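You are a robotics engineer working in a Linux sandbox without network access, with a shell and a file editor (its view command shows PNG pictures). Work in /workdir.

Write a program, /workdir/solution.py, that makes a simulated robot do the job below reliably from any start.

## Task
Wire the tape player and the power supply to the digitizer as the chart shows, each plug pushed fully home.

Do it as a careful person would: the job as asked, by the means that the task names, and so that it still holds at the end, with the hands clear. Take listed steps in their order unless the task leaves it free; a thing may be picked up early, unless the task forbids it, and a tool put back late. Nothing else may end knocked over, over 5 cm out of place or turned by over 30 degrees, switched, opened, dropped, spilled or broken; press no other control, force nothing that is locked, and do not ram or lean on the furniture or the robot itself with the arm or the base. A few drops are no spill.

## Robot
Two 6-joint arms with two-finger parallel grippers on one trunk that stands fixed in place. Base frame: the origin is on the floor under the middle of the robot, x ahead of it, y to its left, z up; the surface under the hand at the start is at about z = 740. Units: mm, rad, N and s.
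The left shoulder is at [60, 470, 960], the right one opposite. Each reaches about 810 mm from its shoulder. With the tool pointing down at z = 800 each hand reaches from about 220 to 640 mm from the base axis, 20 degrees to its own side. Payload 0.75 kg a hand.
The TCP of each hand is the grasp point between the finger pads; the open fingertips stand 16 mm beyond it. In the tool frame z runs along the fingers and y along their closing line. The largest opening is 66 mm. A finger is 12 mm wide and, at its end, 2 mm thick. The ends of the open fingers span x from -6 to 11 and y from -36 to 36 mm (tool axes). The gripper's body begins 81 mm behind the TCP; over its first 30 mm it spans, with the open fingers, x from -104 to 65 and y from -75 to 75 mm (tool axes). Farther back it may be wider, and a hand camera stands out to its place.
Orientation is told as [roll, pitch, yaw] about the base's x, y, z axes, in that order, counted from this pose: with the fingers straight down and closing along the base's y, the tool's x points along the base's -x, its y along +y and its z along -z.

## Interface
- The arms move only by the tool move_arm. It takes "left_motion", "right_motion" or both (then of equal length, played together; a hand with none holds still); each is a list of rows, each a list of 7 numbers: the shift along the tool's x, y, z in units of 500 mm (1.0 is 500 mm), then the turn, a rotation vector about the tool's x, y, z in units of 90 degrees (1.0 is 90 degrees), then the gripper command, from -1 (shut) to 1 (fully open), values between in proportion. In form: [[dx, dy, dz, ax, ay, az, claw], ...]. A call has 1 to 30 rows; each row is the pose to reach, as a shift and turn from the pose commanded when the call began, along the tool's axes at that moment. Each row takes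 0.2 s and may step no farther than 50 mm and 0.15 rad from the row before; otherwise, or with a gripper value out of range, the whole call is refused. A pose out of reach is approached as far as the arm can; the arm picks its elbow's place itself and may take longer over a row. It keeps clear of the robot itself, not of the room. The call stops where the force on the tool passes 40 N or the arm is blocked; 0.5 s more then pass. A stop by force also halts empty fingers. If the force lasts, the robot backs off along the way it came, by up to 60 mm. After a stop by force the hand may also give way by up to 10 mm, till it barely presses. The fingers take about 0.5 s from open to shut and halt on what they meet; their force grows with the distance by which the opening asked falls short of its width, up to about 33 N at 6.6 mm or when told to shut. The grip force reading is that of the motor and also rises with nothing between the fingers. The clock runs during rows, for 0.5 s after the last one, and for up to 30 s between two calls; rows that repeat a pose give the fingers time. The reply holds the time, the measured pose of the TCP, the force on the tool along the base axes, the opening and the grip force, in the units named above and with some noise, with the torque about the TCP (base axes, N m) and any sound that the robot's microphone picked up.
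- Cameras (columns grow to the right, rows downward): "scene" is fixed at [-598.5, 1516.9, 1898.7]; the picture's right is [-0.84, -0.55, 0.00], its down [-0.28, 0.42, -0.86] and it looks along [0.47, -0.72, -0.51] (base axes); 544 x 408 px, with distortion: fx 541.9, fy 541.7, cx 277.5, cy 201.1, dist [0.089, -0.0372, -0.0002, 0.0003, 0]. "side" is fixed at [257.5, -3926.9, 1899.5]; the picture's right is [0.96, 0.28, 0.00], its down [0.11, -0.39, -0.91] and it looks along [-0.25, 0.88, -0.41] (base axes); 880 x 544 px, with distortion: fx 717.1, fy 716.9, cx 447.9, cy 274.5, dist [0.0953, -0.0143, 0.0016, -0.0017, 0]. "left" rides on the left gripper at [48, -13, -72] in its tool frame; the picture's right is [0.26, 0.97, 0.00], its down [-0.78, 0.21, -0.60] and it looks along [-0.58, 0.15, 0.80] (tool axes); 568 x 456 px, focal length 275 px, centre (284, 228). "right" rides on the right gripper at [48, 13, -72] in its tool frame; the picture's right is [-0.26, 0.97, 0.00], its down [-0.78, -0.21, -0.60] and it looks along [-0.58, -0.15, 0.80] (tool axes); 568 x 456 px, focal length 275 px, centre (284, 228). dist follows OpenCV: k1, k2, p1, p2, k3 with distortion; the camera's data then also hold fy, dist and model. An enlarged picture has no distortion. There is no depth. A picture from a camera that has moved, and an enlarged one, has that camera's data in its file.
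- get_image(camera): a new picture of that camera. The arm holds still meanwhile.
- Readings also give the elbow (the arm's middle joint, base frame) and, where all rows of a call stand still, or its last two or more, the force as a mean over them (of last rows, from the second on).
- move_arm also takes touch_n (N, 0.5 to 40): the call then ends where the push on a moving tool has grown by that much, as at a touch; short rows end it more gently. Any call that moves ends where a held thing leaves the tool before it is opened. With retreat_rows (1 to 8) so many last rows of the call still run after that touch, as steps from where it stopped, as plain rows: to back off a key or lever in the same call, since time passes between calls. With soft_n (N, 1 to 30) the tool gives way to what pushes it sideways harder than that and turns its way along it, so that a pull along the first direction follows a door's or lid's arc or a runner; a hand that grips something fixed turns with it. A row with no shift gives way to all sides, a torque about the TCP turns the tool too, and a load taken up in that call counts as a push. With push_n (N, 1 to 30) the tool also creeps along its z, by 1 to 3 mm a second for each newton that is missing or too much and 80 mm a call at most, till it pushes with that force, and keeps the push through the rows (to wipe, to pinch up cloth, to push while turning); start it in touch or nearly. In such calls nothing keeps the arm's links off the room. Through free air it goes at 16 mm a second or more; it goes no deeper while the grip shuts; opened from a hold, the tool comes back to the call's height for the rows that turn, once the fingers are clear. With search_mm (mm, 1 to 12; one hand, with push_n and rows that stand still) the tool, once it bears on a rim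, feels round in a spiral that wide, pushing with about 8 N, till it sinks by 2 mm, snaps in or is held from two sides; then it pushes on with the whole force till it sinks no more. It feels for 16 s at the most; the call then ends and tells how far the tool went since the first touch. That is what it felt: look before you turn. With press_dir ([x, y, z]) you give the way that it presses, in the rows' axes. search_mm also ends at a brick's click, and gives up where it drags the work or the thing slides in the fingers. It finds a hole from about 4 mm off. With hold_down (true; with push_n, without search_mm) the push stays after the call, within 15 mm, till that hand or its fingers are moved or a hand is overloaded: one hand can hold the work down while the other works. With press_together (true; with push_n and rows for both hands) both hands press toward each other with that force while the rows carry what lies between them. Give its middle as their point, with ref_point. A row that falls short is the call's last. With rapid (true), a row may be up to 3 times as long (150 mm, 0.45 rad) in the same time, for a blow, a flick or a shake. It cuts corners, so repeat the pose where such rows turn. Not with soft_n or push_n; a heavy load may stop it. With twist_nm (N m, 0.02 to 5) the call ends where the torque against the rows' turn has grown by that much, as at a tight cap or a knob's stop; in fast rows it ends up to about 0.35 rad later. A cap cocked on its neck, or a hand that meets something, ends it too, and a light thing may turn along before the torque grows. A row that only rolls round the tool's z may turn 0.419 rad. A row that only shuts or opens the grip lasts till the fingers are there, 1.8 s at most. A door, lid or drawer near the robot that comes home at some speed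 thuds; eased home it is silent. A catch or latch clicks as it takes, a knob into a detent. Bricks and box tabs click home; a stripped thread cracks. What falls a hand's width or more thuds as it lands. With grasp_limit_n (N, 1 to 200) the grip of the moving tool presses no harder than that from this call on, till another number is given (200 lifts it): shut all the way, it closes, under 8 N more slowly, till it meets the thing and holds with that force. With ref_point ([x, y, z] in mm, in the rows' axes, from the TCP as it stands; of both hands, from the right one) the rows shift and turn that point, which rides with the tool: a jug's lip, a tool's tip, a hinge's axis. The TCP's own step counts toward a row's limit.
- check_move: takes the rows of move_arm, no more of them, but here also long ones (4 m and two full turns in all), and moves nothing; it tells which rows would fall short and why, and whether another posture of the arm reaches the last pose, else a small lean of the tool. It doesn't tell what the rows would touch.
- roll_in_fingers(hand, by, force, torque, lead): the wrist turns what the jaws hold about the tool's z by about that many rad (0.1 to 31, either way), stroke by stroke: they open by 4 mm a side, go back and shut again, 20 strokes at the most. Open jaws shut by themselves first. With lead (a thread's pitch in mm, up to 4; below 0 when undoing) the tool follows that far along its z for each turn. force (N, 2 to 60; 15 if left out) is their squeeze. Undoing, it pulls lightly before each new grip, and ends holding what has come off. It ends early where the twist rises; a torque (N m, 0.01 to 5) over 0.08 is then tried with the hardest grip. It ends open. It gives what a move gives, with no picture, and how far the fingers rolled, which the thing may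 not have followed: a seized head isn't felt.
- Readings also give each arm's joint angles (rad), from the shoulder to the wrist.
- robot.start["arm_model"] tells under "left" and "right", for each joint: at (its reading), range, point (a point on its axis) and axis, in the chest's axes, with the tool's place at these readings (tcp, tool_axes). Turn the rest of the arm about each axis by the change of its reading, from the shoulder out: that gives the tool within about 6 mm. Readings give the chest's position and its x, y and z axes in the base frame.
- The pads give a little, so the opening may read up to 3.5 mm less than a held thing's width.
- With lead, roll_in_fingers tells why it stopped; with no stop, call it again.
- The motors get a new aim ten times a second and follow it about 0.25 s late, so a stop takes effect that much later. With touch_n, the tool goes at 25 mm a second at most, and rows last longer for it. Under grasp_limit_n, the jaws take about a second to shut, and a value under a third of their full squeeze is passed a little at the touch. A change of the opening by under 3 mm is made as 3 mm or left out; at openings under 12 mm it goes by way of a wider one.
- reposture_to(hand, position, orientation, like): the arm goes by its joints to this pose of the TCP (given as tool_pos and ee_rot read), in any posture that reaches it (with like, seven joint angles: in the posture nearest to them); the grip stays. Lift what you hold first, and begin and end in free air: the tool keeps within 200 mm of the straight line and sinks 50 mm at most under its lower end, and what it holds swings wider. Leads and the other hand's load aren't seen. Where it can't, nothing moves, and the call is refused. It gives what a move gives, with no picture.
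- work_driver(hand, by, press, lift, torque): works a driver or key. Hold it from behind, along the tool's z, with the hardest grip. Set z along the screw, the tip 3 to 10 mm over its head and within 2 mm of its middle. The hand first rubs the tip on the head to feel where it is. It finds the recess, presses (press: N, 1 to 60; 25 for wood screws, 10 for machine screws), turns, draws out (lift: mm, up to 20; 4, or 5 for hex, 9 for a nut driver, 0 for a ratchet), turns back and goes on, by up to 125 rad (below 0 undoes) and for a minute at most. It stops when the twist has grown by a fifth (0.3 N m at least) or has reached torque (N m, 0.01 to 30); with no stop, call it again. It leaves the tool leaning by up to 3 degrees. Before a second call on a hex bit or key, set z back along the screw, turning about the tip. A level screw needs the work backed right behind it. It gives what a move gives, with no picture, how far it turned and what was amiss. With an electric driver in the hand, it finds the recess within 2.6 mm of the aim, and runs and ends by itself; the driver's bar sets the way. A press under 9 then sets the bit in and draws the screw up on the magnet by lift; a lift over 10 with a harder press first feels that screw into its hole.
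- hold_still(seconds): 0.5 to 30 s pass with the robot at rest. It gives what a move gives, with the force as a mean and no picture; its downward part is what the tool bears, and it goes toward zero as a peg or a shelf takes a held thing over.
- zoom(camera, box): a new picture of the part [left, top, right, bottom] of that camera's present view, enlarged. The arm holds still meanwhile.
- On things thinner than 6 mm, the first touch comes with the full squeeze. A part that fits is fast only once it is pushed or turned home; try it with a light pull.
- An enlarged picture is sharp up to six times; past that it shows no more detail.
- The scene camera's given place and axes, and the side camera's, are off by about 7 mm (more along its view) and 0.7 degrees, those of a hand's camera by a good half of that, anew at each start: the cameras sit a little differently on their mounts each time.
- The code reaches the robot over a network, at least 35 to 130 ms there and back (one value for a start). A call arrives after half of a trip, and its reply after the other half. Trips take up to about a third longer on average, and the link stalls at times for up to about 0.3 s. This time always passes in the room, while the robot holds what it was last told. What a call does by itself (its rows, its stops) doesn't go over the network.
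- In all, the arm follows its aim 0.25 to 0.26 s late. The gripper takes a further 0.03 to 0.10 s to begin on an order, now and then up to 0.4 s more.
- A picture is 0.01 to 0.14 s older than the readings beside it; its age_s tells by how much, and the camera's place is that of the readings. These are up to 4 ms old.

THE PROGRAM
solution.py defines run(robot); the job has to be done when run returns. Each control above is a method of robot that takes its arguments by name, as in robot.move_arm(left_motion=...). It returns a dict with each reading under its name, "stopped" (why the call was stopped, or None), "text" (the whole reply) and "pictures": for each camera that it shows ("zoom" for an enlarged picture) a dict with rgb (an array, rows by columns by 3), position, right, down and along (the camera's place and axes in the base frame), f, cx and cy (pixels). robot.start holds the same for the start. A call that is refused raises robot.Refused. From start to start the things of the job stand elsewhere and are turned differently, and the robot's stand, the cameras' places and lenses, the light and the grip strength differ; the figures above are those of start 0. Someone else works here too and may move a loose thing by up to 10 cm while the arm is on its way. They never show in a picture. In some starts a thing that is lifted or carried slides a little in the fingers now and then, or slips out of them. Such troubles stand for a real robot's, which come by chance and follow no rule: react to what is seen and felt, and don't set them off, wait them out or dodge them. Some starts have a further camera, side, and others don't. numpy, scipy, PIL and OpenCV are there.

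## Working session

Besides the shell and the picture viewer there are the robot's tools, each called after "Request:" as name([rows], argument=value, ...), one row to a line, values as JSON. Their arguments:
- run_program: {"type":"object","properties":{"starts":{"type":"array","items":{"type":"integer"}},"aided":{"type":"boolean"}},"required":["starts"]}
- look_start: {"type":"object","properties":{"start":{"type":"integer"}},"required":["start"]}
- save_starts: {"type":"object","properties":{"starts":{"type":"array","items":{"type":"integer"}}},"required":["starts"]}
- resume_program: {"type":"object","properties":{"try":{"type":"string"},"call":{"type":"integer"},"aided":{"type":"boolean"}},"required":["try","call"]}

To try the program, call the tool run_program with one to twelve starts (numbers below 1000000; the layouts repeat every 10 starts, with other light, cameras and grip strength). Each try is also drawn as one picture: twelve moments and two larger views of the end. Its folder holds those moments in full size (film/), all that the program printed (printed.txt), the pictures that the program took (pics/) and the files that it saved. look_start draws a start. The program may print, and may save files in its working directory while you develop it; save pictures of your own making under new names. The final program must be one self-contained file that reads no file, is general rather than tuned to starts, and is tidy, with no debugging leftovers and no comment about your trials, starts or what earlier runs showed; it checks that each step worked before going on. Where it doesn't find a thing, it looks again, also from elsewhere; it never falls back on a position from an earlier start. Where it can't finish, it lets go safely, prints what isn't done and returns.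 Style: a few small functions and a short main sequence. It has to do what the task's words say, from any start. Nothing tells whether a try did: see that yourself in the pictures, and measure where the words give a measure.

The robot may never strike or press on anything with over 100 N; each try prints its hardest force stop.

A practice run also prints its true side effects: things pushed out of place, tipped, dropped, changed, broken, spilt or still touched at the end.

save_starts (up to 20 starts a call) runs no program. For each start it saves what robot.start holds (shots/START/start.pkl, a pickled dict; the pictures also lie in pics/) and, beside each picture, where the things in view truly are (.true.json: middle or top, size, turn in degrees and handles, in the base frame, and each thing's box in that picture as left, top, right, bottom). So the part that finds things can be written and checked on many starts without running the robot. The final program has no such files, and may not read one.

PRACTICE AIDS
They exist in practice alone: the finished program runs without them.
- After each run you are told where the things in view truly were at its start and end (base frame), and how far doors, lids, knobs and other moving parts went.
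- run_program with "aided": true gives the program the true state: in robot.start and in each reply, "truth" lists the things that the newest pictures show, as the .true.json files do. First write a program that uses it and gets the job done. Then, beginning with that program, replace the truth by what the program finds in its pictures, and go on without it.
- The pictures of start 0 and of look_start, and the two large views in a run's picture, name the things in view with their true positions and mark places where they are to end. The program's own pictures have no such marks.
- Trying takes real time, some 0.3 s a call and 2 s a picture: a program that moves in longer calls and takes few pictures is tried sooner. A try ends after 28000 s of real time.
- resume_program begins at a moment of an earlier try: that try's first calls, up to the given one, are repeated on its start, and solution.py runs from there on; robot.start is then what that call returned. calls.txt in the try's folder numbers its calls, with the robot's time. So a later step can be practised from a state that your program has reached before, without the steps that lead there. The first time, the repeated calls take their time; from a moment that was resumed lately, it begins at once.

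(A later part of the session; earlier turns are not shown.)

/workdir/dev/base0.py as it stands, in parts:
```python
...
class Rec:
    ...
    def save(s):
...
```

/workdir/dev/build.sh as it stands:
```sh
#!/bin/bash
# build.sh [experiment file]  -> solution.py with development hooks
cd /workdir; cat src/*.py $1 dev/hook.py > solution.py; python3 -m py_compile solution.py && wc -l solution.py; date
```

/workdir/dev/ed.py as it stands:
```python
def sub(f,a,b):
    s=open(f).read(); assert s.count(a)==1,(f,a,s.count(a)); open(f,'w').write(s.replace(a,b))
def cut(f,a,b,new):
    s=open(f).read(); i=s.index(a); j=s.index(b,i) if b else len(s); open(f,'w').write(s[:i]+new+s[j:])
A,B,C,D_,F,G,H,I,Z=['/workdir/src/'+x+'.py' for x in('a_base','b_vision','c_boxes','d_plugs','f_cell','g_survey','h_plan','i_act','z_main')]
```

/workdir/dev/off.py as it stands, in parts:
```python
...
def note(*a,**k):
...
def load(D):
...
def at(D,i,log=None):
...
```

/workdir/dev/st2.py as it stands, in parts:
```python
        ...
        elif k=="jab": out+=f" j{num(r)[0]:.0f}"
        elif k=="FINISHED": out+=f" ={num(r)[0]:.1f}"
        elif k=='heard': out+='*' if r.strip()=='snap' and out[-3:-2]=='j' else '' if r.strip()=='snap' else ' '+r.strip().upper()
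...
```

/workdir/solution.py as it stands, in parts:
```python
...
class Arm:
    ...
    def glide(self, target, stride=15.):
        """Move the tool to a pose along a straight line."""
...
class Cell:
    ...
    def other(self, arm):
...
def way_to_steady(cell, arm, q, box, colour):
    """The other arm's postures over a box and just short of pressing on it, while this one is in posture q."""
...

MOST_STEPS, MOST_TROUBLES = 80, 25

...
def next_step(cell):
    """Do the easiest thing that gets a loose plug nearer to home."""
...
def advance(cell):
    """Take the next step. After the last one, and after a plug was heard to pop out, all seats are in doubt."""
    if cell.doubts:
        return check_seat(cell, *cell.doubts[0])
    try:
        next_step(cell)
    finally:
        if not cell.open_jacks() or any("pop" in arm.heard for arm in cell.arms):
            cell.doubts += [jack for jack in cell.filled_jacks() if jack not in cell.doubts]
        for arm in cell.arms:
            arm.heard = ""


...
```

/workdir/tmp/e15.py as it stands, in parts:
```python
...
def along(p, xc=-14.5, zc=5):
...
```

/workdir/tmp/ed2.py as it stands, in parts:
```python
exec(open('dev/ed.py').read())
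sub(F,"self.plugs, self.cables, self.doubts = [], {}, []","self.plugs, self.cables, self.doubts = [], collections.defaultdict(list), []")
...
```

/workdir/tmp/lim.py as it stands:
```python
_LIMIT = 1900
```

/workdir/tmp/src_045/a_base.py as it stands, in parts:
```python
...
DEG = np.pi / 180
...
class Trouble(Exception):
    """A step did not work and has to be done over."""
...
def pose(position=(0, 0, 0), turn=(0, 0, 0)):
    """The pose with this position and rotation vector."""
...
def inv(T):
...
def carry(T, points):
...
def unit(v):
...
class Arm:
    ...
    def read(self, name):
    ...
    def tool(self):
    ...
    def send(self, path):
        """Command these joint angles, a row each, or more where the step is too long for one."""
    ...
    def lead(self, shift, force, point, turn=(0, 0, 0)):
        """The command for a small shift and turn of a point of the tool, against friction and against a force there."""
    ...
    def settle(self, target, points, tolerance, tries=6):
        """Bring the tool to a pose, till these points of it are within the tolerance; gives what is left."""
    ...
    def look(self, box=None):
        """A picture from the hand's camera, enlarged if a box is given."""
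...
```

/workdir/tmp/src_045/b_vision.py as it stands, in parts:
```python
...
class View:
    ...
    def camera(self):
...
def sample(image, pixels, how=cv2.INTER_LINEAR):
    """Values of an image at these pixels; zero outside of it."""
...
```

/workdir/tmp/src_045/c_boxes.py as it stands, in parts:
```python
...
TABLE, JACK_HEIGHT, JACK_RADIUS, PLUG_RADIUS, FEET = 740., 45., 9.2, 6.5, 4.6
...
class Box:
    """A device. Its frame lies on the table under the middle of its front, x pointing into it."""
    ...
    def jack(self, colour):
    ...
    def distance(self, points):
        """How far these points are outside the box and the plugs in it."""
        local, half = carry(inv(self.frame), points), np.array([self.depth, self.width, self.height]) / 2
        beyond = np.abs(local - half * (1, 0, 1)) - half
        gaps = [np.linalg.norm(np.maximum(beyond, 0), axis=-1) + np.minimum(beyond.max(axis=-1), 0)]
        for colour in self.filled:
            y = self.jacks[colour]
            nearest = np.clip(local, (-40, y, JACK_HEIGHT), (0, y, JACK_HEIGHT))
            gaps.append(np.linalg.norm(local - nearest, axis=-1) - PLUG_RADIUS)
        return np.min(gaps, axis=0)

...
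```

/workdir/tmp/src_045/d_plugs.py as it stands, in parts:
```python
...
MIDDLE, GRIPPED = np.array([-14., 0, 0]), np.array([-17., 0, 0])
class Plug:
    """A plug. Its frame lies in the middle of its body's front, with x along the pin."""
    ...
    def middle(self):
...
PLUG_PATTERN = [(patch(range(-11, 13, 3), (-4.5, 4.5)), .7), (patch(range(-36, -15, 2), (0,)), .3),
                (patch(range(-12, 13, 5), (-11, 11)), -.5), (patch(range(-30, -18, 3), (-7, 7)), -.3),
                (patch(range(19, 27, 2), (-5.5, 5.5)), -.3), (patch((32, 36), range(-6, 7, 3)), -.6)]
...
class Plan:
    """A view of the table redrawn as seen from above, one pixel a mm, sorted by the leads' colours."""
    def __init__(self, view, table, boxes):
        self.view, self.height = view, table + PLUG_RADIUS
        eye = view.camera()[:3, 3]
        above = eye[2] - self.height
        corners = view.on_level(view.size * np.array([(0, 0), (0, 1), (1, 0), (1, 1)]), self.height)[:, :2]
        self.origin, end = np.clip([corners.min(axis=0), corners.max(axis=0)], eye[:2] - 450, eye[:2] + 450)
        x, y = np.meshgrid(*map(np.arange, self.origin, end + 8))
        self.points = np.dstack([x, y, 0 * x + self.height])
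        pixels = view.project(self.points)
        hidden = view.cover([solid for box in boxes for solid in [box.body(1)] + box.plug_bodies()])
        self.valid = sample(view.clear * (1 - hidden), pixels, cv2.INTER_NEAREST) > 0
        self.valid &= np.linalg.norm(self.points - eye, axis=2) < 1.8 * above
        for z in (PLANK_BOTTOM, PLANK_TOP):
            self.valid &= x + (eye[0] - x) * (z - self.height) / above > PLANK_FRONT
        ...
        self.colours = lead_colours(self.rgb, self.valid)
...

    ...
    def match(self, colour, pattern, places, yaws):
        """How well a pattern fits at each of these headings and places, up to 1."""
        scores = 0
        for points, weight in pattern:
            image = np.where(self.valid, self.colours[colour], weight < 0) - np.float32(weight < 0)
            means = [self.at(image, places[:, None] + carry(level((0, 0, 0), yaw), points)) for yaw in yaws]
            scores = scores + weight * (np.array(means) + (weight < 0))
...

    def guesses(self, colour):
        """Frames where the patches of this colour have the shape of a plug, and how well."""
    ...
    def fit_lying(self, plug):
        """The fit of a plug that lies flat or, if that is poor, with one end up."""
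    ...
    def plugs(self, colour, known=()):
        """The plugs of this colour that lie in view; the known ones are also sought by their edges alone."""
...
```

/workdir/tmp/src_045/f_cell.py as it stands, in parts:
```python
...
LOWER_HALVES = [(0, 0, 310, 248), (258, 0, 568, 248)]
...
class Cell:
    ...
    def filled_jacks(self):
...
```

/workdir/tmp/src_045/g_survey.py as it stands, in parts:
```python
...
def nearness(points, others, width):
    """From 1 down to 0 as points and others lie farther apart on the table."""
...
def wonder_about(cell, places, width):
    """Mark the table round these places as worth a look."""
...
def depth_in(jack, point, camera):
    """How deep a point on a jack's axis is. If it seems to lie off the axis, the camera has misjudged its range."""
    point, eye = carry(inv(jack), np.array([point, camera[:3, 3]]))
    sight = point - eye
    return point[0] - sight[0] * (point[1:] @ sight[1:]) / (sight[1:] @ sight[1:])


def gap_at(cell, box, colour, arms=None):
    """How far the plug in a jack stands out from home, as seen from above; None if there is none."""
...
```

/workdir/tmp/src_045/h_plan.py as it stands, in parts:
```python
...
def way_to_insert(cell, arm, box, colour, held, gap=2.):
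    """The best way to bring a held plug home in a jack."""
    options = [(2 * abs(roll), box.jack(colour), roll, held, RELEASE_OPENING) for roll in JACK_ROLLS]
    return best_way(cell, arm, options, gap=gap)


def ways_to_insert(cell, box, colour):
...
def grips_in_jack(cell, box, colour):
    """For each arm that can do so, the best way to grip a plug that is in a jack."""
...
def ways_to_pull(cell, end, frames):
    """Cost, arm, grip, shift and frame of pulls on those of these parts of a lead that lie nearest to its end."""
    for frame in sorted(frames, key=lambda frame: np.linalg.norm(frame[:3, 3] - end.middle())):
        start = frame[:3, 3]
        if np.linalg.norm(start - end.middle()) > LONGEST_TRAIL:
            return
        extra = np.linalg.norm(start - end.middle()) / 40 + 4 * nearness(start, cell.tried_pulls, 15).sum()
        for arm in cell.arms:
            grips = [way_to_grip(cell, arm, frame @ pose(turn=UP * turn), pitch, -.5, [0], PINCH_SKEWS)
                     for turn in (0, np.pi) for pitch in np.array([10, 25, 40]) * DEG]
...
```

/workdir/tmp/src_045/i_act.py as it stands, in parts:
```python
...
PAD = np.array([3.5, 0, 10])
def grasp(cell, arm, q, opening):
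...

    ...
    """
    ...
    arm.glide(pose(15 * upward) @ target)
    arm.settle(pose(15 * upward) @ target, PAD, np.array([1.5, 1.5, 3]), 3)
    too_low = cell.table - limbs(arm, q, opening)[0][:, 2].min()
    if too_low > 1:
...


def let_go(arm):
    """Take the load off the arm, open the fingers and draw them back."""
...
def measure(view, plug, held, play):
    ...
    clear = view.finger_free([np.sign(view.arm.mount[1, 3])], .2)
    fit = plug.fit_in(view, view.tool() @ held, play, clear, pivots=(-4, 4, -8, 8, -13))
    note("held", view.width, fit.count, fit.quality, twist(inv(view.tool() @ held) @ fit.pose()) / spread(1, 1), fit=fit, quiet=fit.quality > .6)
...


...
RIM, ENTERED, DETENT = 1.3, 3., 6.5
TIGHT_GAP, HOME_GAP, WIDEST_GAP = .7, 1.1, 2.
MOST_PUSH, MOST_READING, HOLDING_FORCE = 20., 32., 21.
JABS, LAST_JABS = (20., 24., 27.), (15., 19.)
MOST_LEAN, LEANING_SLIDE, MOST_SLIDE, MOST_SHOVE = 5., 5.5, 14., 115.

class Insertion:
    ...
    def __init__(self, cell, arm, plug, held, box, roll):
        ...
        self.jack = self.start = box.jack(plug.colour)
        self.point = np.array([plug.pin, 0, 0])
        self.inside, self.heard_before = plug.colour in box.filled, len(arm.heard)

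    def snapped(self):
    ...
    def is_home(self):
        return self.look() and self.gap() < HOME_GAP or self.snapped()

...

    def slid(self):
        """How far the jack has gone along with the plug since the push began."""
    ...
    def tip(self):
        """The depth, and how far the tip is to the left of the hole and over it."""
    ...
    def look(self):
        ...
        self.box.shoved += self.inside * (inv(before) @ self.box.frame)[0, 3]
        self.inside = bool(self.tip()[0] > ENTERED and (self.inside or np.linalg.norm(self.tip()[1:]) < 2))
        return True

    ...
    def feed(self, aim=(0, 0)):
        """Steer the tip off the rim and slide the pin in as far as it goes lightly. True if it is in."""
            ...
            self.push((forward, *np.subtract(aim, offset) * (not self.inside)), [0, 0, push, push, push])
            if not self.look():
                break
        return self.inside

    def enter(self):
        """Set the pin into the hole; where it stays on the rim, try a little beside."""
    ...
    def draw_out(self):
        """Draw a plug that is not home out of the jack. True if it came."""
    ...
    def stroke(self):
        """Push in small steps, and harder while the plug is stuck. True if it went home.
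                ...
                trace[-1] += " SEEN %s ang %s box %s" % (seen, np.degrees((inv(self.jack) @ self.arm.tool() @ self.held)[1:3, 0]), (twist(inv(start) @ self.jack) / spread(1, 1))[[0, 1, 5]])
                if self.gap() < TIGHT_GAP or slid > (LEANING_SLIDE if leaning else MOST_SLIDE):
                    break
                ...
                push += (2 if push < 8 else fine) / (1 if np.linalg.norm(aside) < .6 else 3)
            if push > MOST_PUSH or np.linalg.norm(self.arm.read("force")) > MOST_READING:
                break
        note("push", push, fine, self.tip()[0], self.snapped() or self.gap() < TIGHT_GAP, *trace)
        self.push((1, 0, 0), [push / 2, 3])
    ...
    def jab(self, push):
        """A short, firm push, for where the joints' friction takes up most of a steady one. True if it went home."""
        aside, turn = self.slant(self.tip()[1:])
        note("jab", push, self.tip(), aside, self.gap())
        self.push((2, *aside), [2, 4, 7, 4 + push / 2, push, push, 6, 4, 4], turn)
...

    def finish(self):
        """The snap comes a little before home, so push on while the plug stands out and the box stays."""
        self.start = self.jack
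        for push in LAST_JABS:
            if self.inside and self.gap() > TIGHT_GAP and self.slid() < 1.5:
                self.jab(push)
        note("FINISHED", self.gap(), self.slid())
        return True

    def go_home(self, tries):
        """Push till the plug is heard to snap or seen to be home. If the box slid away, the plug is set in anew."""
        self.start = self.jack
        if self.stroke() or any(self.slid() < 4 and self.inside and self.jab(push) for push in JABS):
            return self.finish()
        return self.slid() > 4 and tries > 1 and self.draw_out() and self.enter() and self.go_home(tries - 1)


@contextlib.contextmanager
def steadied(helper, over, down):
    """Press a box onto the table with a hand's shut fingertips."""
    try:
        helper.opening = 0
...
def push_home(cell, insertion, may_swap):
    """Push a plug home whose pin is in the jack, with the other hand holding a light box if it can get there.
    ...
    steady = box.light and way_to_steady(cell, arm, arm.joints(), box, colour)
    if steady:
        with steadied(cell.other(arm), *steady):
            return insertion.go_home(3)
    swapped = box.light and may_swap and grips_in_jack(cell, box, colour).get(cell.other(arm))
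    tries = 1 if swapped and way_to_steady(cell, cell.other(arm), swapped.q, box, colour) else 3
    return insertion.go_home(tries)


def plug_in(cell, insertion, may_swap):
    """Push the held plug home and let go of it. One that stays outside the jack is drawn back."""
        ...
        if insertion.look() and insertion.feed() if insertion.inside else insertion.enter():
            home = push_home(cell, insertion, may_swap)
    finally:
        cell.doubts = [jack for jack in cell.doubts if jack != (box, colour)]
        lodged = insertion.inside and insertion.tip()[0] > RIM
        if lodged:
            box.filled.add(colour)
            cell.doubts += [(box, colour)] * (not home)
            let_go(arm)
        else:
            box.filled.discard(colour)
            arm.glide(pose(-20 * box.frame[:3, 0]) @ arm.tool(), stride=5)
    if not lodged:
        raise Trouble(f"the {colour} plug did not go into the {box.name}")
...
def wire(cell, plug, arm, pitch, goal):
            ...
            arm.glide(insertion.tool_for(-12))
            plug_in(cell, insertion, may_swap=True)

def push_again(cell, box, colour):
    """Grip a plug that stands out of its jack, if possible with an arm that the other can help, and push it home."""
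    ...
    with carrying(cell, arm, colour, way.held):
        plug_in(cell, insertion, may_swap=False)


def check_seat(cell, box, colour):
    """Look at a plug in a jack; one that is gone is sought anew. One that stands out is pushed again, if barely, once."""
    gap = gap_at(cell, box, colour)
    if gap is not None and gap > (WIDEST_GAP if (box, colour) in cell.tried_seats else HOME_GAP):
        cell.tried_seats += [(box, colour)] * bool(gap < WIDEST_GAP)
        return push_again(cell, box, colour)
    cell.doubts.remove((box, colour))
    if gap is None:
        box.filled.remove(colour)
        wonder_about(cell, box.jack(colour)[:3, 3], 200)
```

```bash
cd /workdir && cat > tmp/ed3.py <<'EOF'
exec(open('dev/ed.py').read())
sub(G,'''    sight = point - eye
    return point[0] - sight[0] * (point[1:] @ sight[1:]) / (sight[1:] @ sight[1:])
''','''    sight = unit(point - eye)
    return point[0] - sight[0] * (point[1:] @ sight[1:]) / (sight[1:] @ sight[1:] + .06)
''')
sub(I,'''TIGHT_GAP, HOME_GAP, WIDEST_GAP = .7, 1.1, 2.
MOST_PUSH, MOST_READING, HOLDING_FORCE = 20., 32., 21.
JABS, LAST_JABS = (20., 24., 27.), (15., 19.)
''','''TIGHT_GAP, HOME_GAP, SNAP_GAP = .5, 1.1, 3.
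MOST_PUSH, MOST_READING, HOLDING_FORCE = 20., 32., 21.
JABS, LAST_PUSHES = (20., 24., 27.), (6., 9., 12., 14., 16.)
''')
sub(I,'''        self.point = np.array([plug.pin, 0, 0])
''','''        self.point, self.gap = np.array([plug.pin, 0, 0]), plug.pin
''')
cut(I,'''        return self.look() and self.gap() <''','''    def slid(self)''','''        return self.look() and self.inside and self.gap < HOME_GAP or self.snapped()

    def strained(self):
        return np.linalg.norm(self.arm.read("force")) > MOST_READING

''')
sub(I,'''        self.inside = bool(self.tip()[0] > ENTERED and (self.inside or np.linalg.norm(self.tip()[1:]) < 2))
''','''        self.gap = plug.pin - depth_in(self.jack, carry(view.tool() @ held, self.point), view.camera())
        self.inside = bool(self.tip()[0] > ENTERED and np.linalg.norm(self.tip()[1:]) < (3.5 if self.inside else 2))
''')
sub(I,'''                if not self.look():
                    break
                seen, slid''','''                if not self.look() or not self.inside:
                    break
                seen, slid''')
sub(I,"if self.gap() < TIGHT_GAP or slid >","if self.gap < TIGHT_GAP or slid >")
sub(I,"self.snapped() or self.gap() < TIGHT_GAP, *trace)","self.snapped() or self.gap < TIGHT_GAP, *trace)")
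sub(I,'''if push > MOST_PUSH or np.linalg.norm(self.arm.read("force")) > MOST_READING:''',"if push > MOST_PUSH or self.strained():")
sub(I,'note("jab", push, self.tip(), aside, self.gap())','note("jab", push, self.tip(), aside, self.gap)')
cut(I,"    def finish(self","    def go_home",'''    def finish(self):
        """The snap comes a little before home, so push on firmly, but only a short way if the box goes along."""
        end = self.tip()[0] + max(self.gap, 0) + (HOME_GAP if self.snapped() else SNAP_GAP)
        before, self.start = self.gap, self.jack
        for push in LAST_PUSHES:
            self.arm.send([self.lead((.8, 0, 0), (push, 0, 0))])
            if self.tip()[0] > end or self.strained():
                break
        self.push((1, 0, 0), [push / 2, 3])
        self.look()
        note("FINISHED", self.gap, self.slid(), before, push)

''')
sub(I,'''            return self.finish()
''','''            if self.gap > TIGHT_GAP or not self.snapped():
                self.finish()
            return True
''')
sub(I,'''        cell.doubts = [jack for jack in cell.doubts if jack != (box, colour)]
        lodged = insertion.inside and insertion.tip()[0] > RIM
        if lodged:
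            box.filled.add(colour)
            cell.doubts += [(box, colour)] * (not home)
            let_go(arm)
        else:
            box.filled.discard(colour)
''','''        lodged = insertion.inside and insertion.tip()[0] > RIM
        cell.doubts = [jack for jack in cell.doubts if jack != (box, colour)]
        if lodged:
            box.filled.add(colour)
            cell.doubts[:0] = [(box, colour)] * (again or not home)
            let_go(arm)
        else:
            box.filled.discard(colour)
''')
sub(I,"def plug_in(cell, insertion, may_swap):","def plug_in(cell, insertion, again):")
sub(I,"home = push_home(cell, insertion, may_swap)","home = push_home(cell, insertion, may_swap=not again)")
sub(I,"plug_in(cell, insertion, may_swap=True)","plug_in(cell, insertion, again=False)")
sub(I,"plug_in(cell, insertion, may_swap=False)","plug_in(cell, insertion, again=True)")
cut(I,"def check_seat",None,'''def check_seat(cell, box, colour):
    """Look at a plug in a jack; one that stands out is pushed again, one that is gone is sought anew.

    A hair's breadth that further pushes don't close is put down to the camera.
    """
    gap = gap_at(cell, box, colour)
    if gap is not None and gap > HOME_GAP + .35 * cell.tried_seats.count((box, colour)):
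        cell.tried_seats += [(box, colour)] * bool(gap < SNAP_GAP)
        return push_again(cell, box, colour)
    cell.doubts.remove((box, colour))
    if gap is None:
        box.filled.remove(colour)
        wonder_about(cell, box.jack(colour)[:3, 3], 200)
''')
sub(I,"pivots=(-4, 4, -8, 8, -13))","pivots=(-4, 4, -8, 8, -13, -19, -26))")
sub(I,'''    arm.settle(pose(15 * upward) @ target, PAD, np.array([1.5, 1.5, 3]), 3)
''','''    if arm.settle(pose(15 * upward) @ target, PAD, np.array([1.5, 1.5, 3]), 2) > 6:
        raise Trouble("something is in the fingers' way")
''')
sub(C,"np.clip(local, (-40, y, JACK_HEIGHT), (0, y, JACK_HEIGHT))","np.clip(local, (-40, y, 0), (0, y, JACK_HEIGHT))")
sub(C,'"""How far these points are outside the box and the plugs in it."""','"""How far these points are outside the box, the plugs in it and the space under those."""')
sub(H,'''    """The best way to bring a held plug home in a jack."""
    options = [(2 * abs(roll), box''','''    """The best way to bring a held plug home in a jack. The camera can't judge one that it sees from right behind."""
    blind = held[2, 0] > np.sin(47 * DEG)
    options = [(2 * abs(roll) + 15 * blind, box''')
sub(H,'''    for frame in sorted(frames, key=lambda frame: np.linalg.norm(frame[:3, 3] - end.middle())):
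''','''    hanging = [carry(box.jack(colour), np.array([-65, 0, 0])) for box, colour in cell.filled_jacks()]
    for frame in sorted(frames, key=lambda frame: np.linalg.norm(frame[:3, 3] - end.middle())):
''')
sub(H,'''4 * nearness(start, cell.tried_pulls, 15).sum()
''','''4 * nearness(start, cell.tried_pulls, 15).sum()
        extra += 6 * nearness(start, hanging, 45).sum()
''')
sub(D_,'''        self.valid = sample(view.clear * (1 - hidden), pixels, cv2.INTER_NEAREST) > 0
''','''        self.valid = sample(view.clear * (1 - hidden), pixels, cv2.INTER_NEAREST) > 0
        self.boxed = sample(hidden, pixels, cv2.INTER_NEAREST) > 0
''')
sub(D_,'''        scores = 0
        for points, weight in pattern:
            image = np.where(self.valid, self.colours[colour], weight < 0) - np.float32(weight < 0)
''','''        scores, known = 0, self.valid | self.boxed
        for points, weight in pattern:
            image = np.where(known, self.colours[colour], weight < 0) - np.float32(weight < 0)
''')
EOF
python3 tmp/ed3.py && dev/build.sh tmp/lim.py && cat > tmp/t46.py <<'EOF'
exec(open('/workdir/dev/off.py').read())
for s,idx in ((72,(84,266,269,274,527,532)),(75,range(74,119)),(74,range(60,87))):
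    D=f'/workdir/runs/045_start{s}'; log=pickle.load(open(D+'/log.pkl','rb'))
    for i in idx:
        if log[i][0]!='zoom' or log[i][3]['boxes'][2] is None: continue
        cell,v=at(D,i,log); p=Plan(v,cell.table,cell.boxes)
        g=[(carry(f,MIDDLE)[:2].round(),round(float(sc),2)) for f,sc in p.guesses('black')]
        if g: print(s,i,g,[x.middle()[:2].round() for x in p.plugs('black')])
EOF
python3 tmp/t46.py
```

```text
2010 solution.py
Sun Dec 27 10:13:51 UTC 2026
72 84 [(array([534., -51.]), 0.92)] [array([533., -51.])]
72 266 [(array([533., -52.]), 0.87)] [array([533., -50.])]
72 269 [(array([558., -84.]), 0.64), (array([534., -51.]), 1.0)] [array([533., -51.])]
72 274 [(array([526., -54.]), 0.7)] []
72 527 [(array([534., -50.]), 1.0)] [array([534., -50.])]
72 532 [(array([535., -52.]), 1.0)] [array([534., -52.])]
75 77 [(array([590.,  77.]), 0.9)] [array([594.,  78.])]
75 83 [(array([ 287., -115.]), 0.56)] []
75 88 [(array([ 384., -295.]), 0.93)] []
75 96 [(array([567., -62.]), 0.62)] []
75 97 [(array([573., -68.]), 0.61), (array([591.,  78.]), 0.91)] [array([597.,  80.])]
75 103 [(array([681., 475.]), 0.7)] []
75 108 [(array([ 410., -293.]), 0.95), (array([ 376., -249.]), 0.61)] []
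75 110 [(array([ 285., -116.]), 0.56)] []
75 115 [(array([582., -78.]), 0.59)] []
75 116 [(array([580., -75.]), 0.61), (array([591.,  77.]), 0.91)] [array([597.,  80.])]
75 118 [(array([592.,  80.]), 0.99)] [array([595.,  81.])]
74 62 [(array([ 255., -323.]), 0.65), (array([ 297., -308.]), 0.94)] []
74 82 [(array([ 244., -177.]), 0.99)] [array([ 245., -176.])]
74 86 [(array([ 547., -109.]), 0.95)] []
```

```bash
cd /workdir && cat > tmp/t47.py <<'EOF'
exec(open('/workdir/dev/off.py').read())
import multiprocessing as mp
def one(D):
    log=pickle.load(open(D+'/log.pkl','rb')); out=[]
    for i,e in enumerate(log):
        if e[0]!='zoom' or e[3]['boxes'][2] is None: continue
        b=e[1]['box']
        if not (tuple(b) in LOWER_HALVES): continue
        cell,v=at(D,i,log); p=Plan(v,cell.table,cell.boxes)
        T=[t for t in e[2].get('truth') or [] if t['name'].endswith('plug')]
        for colour in ('black','white'):
            for f,sc in p.guesses(colour):
                pl=Plug(colour,f); fit=p.fit_lying(pl); m=carry(fit.pose(),MIDDLE) if fit.count else pl.middle()
                true=any(t['name'].startswith(colour) and np.linalg.norm(np.subtract(t['centre'][:2],pl.middle()[:2]))<14 for t in T)
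                boxed=p.at(p.boxed,carry(f@pose(MIDDLE),np.vstack([q for q,w in PLUG_PATTERN if w<0])))[0]
                out.append((int(D.split('start')[1]),i,colour=='black',true,sc,fit.count,fit.quality,boxed))
    return out
with mp.Pool(2) as P: R=np.array(sum(P.map(one,sorted(glob.glob('/workdir/runs/045_*'))),[]),float)
np.save('/workdir/tmp/t47.npy',R)
for blk in (1,0):
  for bx in (0,1):
    r=R[(R[:,2]==blk)&((R[:,7]>.03)==bx)]; acc=(r[:,5]>35)&(r[:,6]>np.maximum(.55,1.35-r[:,4]))
    print('black' if blk else 'white','boxed' if bx else 'free','true',(r[:,3]==1).sum(),'accepted',(acc&(r[:,3]==1)).sum(),'false',(r[:,3]==0).sum(),'accepted',(acc&(r[:,3]==0)).sum())
    print(r[acc&(r[:,3]==0)])
    if bx: print('true q',np.sort(r[r[:,3]==1,6]),'false q',np.sort(r[r[:,3]==0,6])[-15:])
EOF
time python3 tmp/t47.py
```

```text
black free true 113 accepted 100 false 46 accepted 0
[]
black boxed true 29 accepted 22 false 50 accepted 0
[]
true q [0.32 0.34 0.43 0.44 0.49 0.5  0.52 0.59 0.59 0.64 0.66 0.66 0.71 0.72 0.77 0.77 0.82 0.82 0.83 0.85 0.86 0.88 0.89 0.89 0.9  0.9  0.92 0.93 0.94] false q [0.32 0.32 0.33 0.33 0.34 0.35 0.35 0.35 0.35 0.35 0.36 0.37 0.37 0.38 0.43]
white free true 126 accepted 115 false 22 accepted 0
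[]
white boxed true 0 accepted 0 false 1 accepted 0
[]
true q [] false q [0.24]
real	1m42.824s
user	3m8.768s
sys	0m0.557s
```

```bash
cd /workdir && cat > tmp/t48.py <<'EOF'
exec(open('/workdir/dev/off.py').read())
import inspect,multiprocessing as mp
new=Box.distance
def old(self, points):
    local, half = carry(inv(self.frame), points), np.array([self.depth, self.width, self.height]) / 2
    beyond = np.abs(local - half * (1, 0, 1)) - half
    gaps = [np.linalg.norm(np.maximum(beyond, 0), axis=-1) + np.minimum(beyond.max(axis=-1), 0)]
    for colour in self.filled:
        y = self.jacks[colour]
        nearest = np.clip(local, (-40, y, JACK_HEIGHT), (0, y, JACK_HEIGHT))
        gaps.append(np.linalg.norm(local - nearest, axis=-1) - PLUG_RADIUS)
    return np.min(gaps, axis=0)
def one(D):
    log=pickle.load(open(D+'/log.pkl','rb')); T=open(D+'/notes.txt').read(); out=D.split('start')[1]
    for i,c,b in re.findall(r'\[(\d+)\] JOB (\w+) .* (digitizer|tape player|power supply)',T):
        cell,_=at(D,int(i),log); box=[x for x in cell.boxes if x.name==b][0]; r=[]
        for f in (old,new):
            Box.distance=f; w=ways_to_insert(cell,box,c); r.append((len(w),round(float(min([x.cost for x in w.values()],default=99)),1)))
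        out+=f' {b[0]}{c[0]}{r[0]}'+(f'->{r[1]}' if r[0]!=r[1] else '')
    cell,_=at(D,len(log)-1,log); out+='\n   regrip:'
    for box,c in cell.filled_jacks():
        r=[]
        for f in (old,new): Box.distance=f; r.append(''.join(a.side[0] for a in grips_in_jack(cell,box,c)))
        out+=f' {box.name[0]}{c[0]}:{r[0]}'+(f'->{r[1]}' if r[0]!=r[1] else '')
    return out
with mp.Pool(2) as P: print('\n'.join(P.map(one,sorted(glob.glob('/workdir/runs/045_*')))))
EOF
time python3 tmp/t48.py
```

```text
118 db(5, 0.1) dy(5, 0.1) dw(5, 0.1) dr(5, 0.1) pb(5, 0.5) tr(1, 6.2) tr(1, 6.2) tw(4, 2.2) ty(5, 1.3)
   regrip: tr: tw:r ty:r dy:r dw:r dr:r db:r pb:r
128 db(5, 0.1) dy(5, 0.1) dw(5, 0.1) dr(5, 0.1) pb(5, 0.4) pb(5, 0.4) tr(1, 6.0) tw(4, 2.1) ty(5, 1.3) ty(5, 1.3)
   regrip: tr: tw:r ty:r dy:r dw:r dr:r db:r pb:r
60 db(9, 0.4) dy(10, 0.1) dw(10, 0.1) dr(10, 0.2) ty(5, 0.2) pb(5, 0.5) tw(5, 0.5) tr(5, 0.6)
   regrip: tr:l tw:l ty:l dy:rl dw:lr dr:lr db:rl pb:r
61 db(5, 0.5) dy(10, 0.1) dw(10, 0.2) dr(6, 0.2)->(5, 0.2) dy(10, 0.1) pb(5, 0.2) ty(10, 0.2) tr(5, 0.6) tw(6, 0.5)->(5, 0.5)
   regrip: tr:l tw:rl->l ty:rl dy:lr dw:lr dr:r db:r pb:r
66 db(5, 0.4) db(5, 0.4) dw(10, 0.1) dy(10, 0.2) dr(6, 0.2)->(5, 0.2) pb(5, 0.2) tw(5, 0.5) ty(10, 0.3) tr(5, 0.6)
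   regrip: tr:l tw:l ty:rl dy:lr dw:lr dr:lr->r db:r pb:r
69 db(5, 0.3) dy(10, 0.1) dw(10, 0.1) dr(10, 0.1) pb(5, 0.8) ty(5, 0.5) tw(5, 0.6) tr(5, 0.7)
   regrip: tr:l tw:l ty:l dy:rl dw:lr dr:lr db:r pb:r
72 dy(9, 0.2) dw(8, 0.1) dr(8, 0.1) db(6, 0.1) ty(7, 1.5) pb(5, 0.4) tw(3, 1.2) tw(3, 1.2) tw(3, 1.3) tr(3, 1.4)
   regrip: tr:l tw:l ty:lr dy:lr dw:lr dr:r db:r pb:r
73 db(8, 0.1) dy(9, 0.6) dy(9, 0.6) dw(9, 0.2) dr(9, 0.1) dr(9, 0.1) pb(8, 0.1) pb(8, 0.1) pb(8, 0.1) tw(2, 1.6) ty(2, 1.7) tr(2, 1.7)
   regrip: tr:l tw:l ty:l dy:lr dw:lr dr:lr db:lr pb:lr
74 db(7, 0.1) dw(9, 0.1) dy(9, 0.1) dy(9, 0.1) dr(7, 0.1) dr(7, 0.1) ty(6, 1.6) pb(4, 0.8) tw(2, 1.6) tr(2, 1.8)
   regrip: tr:l tw:l ty:lr dy:lr dw:lr dr:lr db:r pb:r
75 dy(8, 0.5) dw(7, 0.1) db(7, 0.1) dr(7, 0.1) dr(7, 0.1) db(6, 0.1) pb(5, 0.1) ty(7, 0.4) ty(7, 0.4) tw(5, 0.5) tr(5, 0.6) tr(5, 0.6)
   regrip: tr:l tw:l ty:lr dy:lr dw:lr dr:lr db:r pb:r
77 db(5, 0.3) dy(10, 0.2) dw(10, 0.1) dr(9, 0.1) dr(9, 0.1) pb(5, 0.8) ty(5, 0.4) tw(5, 0.6) tr(5, 0.7)
   regrip: tr:l tw:l ty:l dy:rl dw:lr dr:lr db:r pb:r
79 db(5, 0.3) dy(10, 0.1) dw(10, 0.1) dr(10, 0.1) pb(5, 0.8) ty(5, 0.5) tw(5, 0.6) tr(5, 0.7)
   regrip: tr:l tw:l ty:l dy:rl dw:lr dr:lr db:r pb:r
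real	0m16.623s
user	0m30.271s
sys	0m0.297s
```

```bash
cd /workdir && cat > tmp/ed4.py <<'EOF'
exec(open('dev/ed.py').read())
cut(I,"    def go_home(self","\n\n@contextlib.contextmanager\ndef steadied",'''    def go_home(self, tries):
        """Push till the plug is heard to snap or seen to be home. If the box slid away, the plug is set in anew."""
        self.start = self.jack
        if self.stroke() or any(self.slid() < 4 and self.inside and self.jab(push) for push in JABS):
            if self.gap > TIGHT_GAP or not self.snapped():
                self.finish()
        elif tries > 1 and self.slid() > 4 and self.draw_out() and self.enter():
            self.go_home(tries - 1)
''')
sub(I,'''    if steady:
        with steadied(cell.other(arm), *steady):
            return insertion.go_home(3)
    swapped = box.light and may_swap and grips_in_jack(cell, box, colour).get(cell.other(arm))
    tries = 1 if swapped and way_to_steady(cell, cell.other(arm), swapped.q, box, colour) else 3
    return insertion.go_home(tries)
''','''    swapped = box.light and not steady and may_swap and grips_in_jack(cell, box, colour).get(cell.other(arm))
    with steadied(cell.other(arm), *steady) if steady else contextlib.nullcontext():
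        insertion.go_home(1 if swapped and way_to_steady(cell, cell.other(arm), swapped.q, box, colour) else 3)
''')
cut(I,"def plug_in(","\n\n@contextlib.contextmanager\ndef carrying",'''def plug_in(cell, insertion, may_swap):
    """Push the held plug home and let go of it, to be checked next. One that stays outside the jack is drawn back."""
    arm, box, colour = insertion.arm, insertion.box, insertion.plug.colour
    try:
        if insertion.look() and insertion.feed() if insertion.inside else insertion.enter():
            push_home(cell, insertion, may_swap)
    finally:
        lodged = insertion.inside and insertion.tip()[0] > RIM
        cell.doubts = [(box, colour)] * bool(lodged) + [jack for jack in cell.doubts if jack != (box, colour)]
        if lodged:
            box.filled.add(colour)
            let_go(arm)
        else:
            box.filled.discard(colour)
            arm.glide(pose(-20 * box.frame[:3, 0]) @ arm.tool(), stride=5)
    if not lodged:
        raise Trouble(f"the {colour} plug did not go into the {box.name}")
''')
sub(I,"plug_in(cell, insertion, again=False)","plug_in(cell, insertion, may_swap=True)")
sub(I,"plug_in(cell, insertion, again=True)","plug_in(cell, insertion, may_swap=False)")
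cut(I,"def check_seat",None,'''def stands_out(cell, box, colour):
    """Whether a plug in a jack needs another push; one that is gone is to be sought anew.

    A hair's breadth that further pushes don't close is put down to the camera.
    """
    gap, pushes = gap_at(cell, box, colour), cell.tried_seats.count((box, colour))
    if gap is None:
        box.filled.remove(colour)
        wonder_about(cell, box.jack(colour)[:3, 3], 200)
        return False
    if HOME_GAP < gap < SNAP_GAP:
        cell.tried_seats.append((box, colour))
    return gap > HOME_GAP + .35 * pushes
''')
sub(Z,'''    if cell.doubts:
        return check_seat(cell, *cell.doubts[0])
    try:
        next_step(cell)
''','''    if cell.doubts and not stands_out(cell, *cell.doubts[0]):
        del cell.doubts[0]
        return
    try:
        if cell.doubts:
            push_again(cell, *cell.doubts[0])
        else:
            next_step(cell)
''')
sub(Z,"MOST_STEPS, MOST_TROUBLES = 80, 25","MOST_STEPS, MOST_TROUBLES = 140, 25")
EOF
python3 tmp/ed4.py && sed -i 's/out+=f" ={num(r)\[0\]:.1f}"/out+=f" {num(r)[2]:.1f}={num(r)[0]:.1f}(F{num(r)[3]:.0f}s{num(r)[1]:.0f})"/' dev/st2.py && dev/build.sh tmp/lim.py && python3 -m pyflakes solution.py 2>/dev/null | head; sed -n '/^class Insertion/,/^def carrying/p' src/i_act.py | head -80
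```

```text
2010 solution.py
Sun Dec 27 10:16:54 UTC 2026
class Insertion:
    """A held plug on its way into a jack. Its depth is that of the pin's tip behind the box's front."""

    def __init__(self, cell, arm, plug, held, box, roll):
        self.cell, self.arm, self.plug, self.held, self.box, self.roll = cell, arm, plug, held, box, roll
        self.jack = self.start = box.jack(plug.colour)
        self.point, self.gap = np.array([plug.pin, 0, 0]), plug.pin
        self.inside, self.heard_before = plug.colour in box.filled, len(arm.heard)

    def snapped(self):
        return "snap" in self.arm.heard[self.heard_before:]

    def is_home(self):
        return self.look() and self.inside and self.gap < HOME_GAP or self.snapped()

    def strained(self):
        return np.linalg.norm(self.arm.read("force")) > MOST_READING

    def slid(self):
        """How far the jack has gone along with the plug since the push began."""
        return (inv(self.start) @ self.jack)[0, 3]

    def tip(self):
        """The depth, and how far the tip is to the left of the hole and over it."""
        return carry(inv(self.jack) @ self.arm.tool() @ self.held, self.point)

    def tool_for(self, depth, aim=(0, 0)):
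        return rolled(self.jack @ pose((depth - self.plug.pin, *aim)), self.roll) @ inv(self.held)

    def look(self):
        """Find the plug and the jack anew in one close view; False if either is unclear.

        With the pin inside, the box is also sought where the plug may have pushed it to.
        """
        arm, plug = self.arm, self.plug
        view = arm.look_at((arm.tool() @ self.held)[:3, 3], 1.9)
        held = measure(view, plug, self.held, spread((.7, .3, .5), (.2, 1, .5)))
        if held is None:
            return False
        view.hide([carry(view.tool() @ held, plug.hull())] + self.box.plug_bodies(but=plug.colour))
        pushed = [level(carry(view.tool() @ held, np.array([gap, 0, 0])), heading(self.jack[:3, 0])) for gap in (8, 4, 0)]
        fits = [self.box.fit_jack(view, plug.colour, guess, spread((2, 1.5, .7), (.2, .2, 1.2)))
                for guess in [self.jack] + pushed * self.inside]
        fit = max(fits, key=lambda fit: fit.count * fit.quality)
        note("tip", carry(inv(fit.pose()) @ view.tool() @ held, self.point), fit.count, fit.quality, (twist(inv(self.jack) @ fit.pose()) / spread(1, 1))[[0, 1, 2, 5]], fit=fit)
        if fit.quality < .5:
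            return False
        before, self.held, self.jack = self.box.frame, held, fit.pose()
        self.box.place_by_jack(plug.colour, self.jack)
        self.box.shoved += self.inside * (inv(before) @ self.box.frame)[0, 3]
        self.gap = plug.pin - depth_in(self.jack, carry(view.tool() @ held, self.point), view.camera())
        self.inside = bool(self.tip()[0] > ENTERED and np.linalg.norm(self.tip()[1:]) < (3.5 if self.inside else 2))
        return True

    def push(self, shift, forces, turn=(0, 0, 0)):
        """Shift and turn the plug along the jack's axes and push it in with these forces, a row each."""
        parts = np.clip(np.arange(len(forces)) / 2 - .5, .001, 1)
        self.arm.send([self.lead(np.multiply(shift, part), (force, 0, 0), np.multiply(turn, part))
                       for part, force in zip(parts, forces)])

    def lead(self, shift, force, turn=(0, 0, 0)):
        axes = self.jack[:3, :3]
        return self.arm.lead(axes @ shift, axes @ force, carry(self.held, GRIPPED), axes @ turn)

    def has_room(self):
        """Whether the hand can still bring the plug home, which may have pivoted in the fingers."""
        q = self.arm.solve(self.tool_for(self.plug.pin), self.arm.joints())
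        return q is not None and self.cell.room(self.arm, q, RELEASE_OPENING) > -1

    def line_up(self, aim):
        """Bring the tip to just before the hole, with the plug along the jack's axis."""
        for attempt in range(7):
            if self.look():
                depth, *offset = self.tip()
                askew = np.linalg.norm((inv(self.jack) @ self.arm.tool() @ self.held)[1:3, 0]) / DEG
                if -5.5 < depth < -1.3 and np.linalg.norm(np.subtract(offset, aim)) < 1.2 and askew < 1 + attempt / 3:
                    return True
                if not self.has_room():
                    break
                self.arm.settle(self.tool_for(-3.3, aim), carry(self.held, self.point * [[1], [-2]]), .7, 4)
```

```bash
cd /workdir; ls; wc -l src/*.py solution.py; cat dev/build.sh; cat tmp/lim.py; python3 -m py_compile solution.py && echo ok
```

```text
__pycache__
dev
pics
runs
shots
solution.py
src
start0
tmp
   314 src/a_base.py
   143 src/b_vision.py
   199 src/c_boxes.py
   199 src/d_plugs.py
   209 src/f_cell.py
    98 src/g_survey.py
   230 src/h_plan.py
   439 src/i_act.py
   121 src/z_main.py
  2010 solution.py
  3962 total
#!/bin/bash
# build.sh [experiment file]  -> solution.py with development hooks
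cd /workdir; cat src/*.py $1 dev/hook.py > solution.py; python3 -m py_compile solution.py && wc -l solution.py; date
_LIMIT = 1900
ok
```

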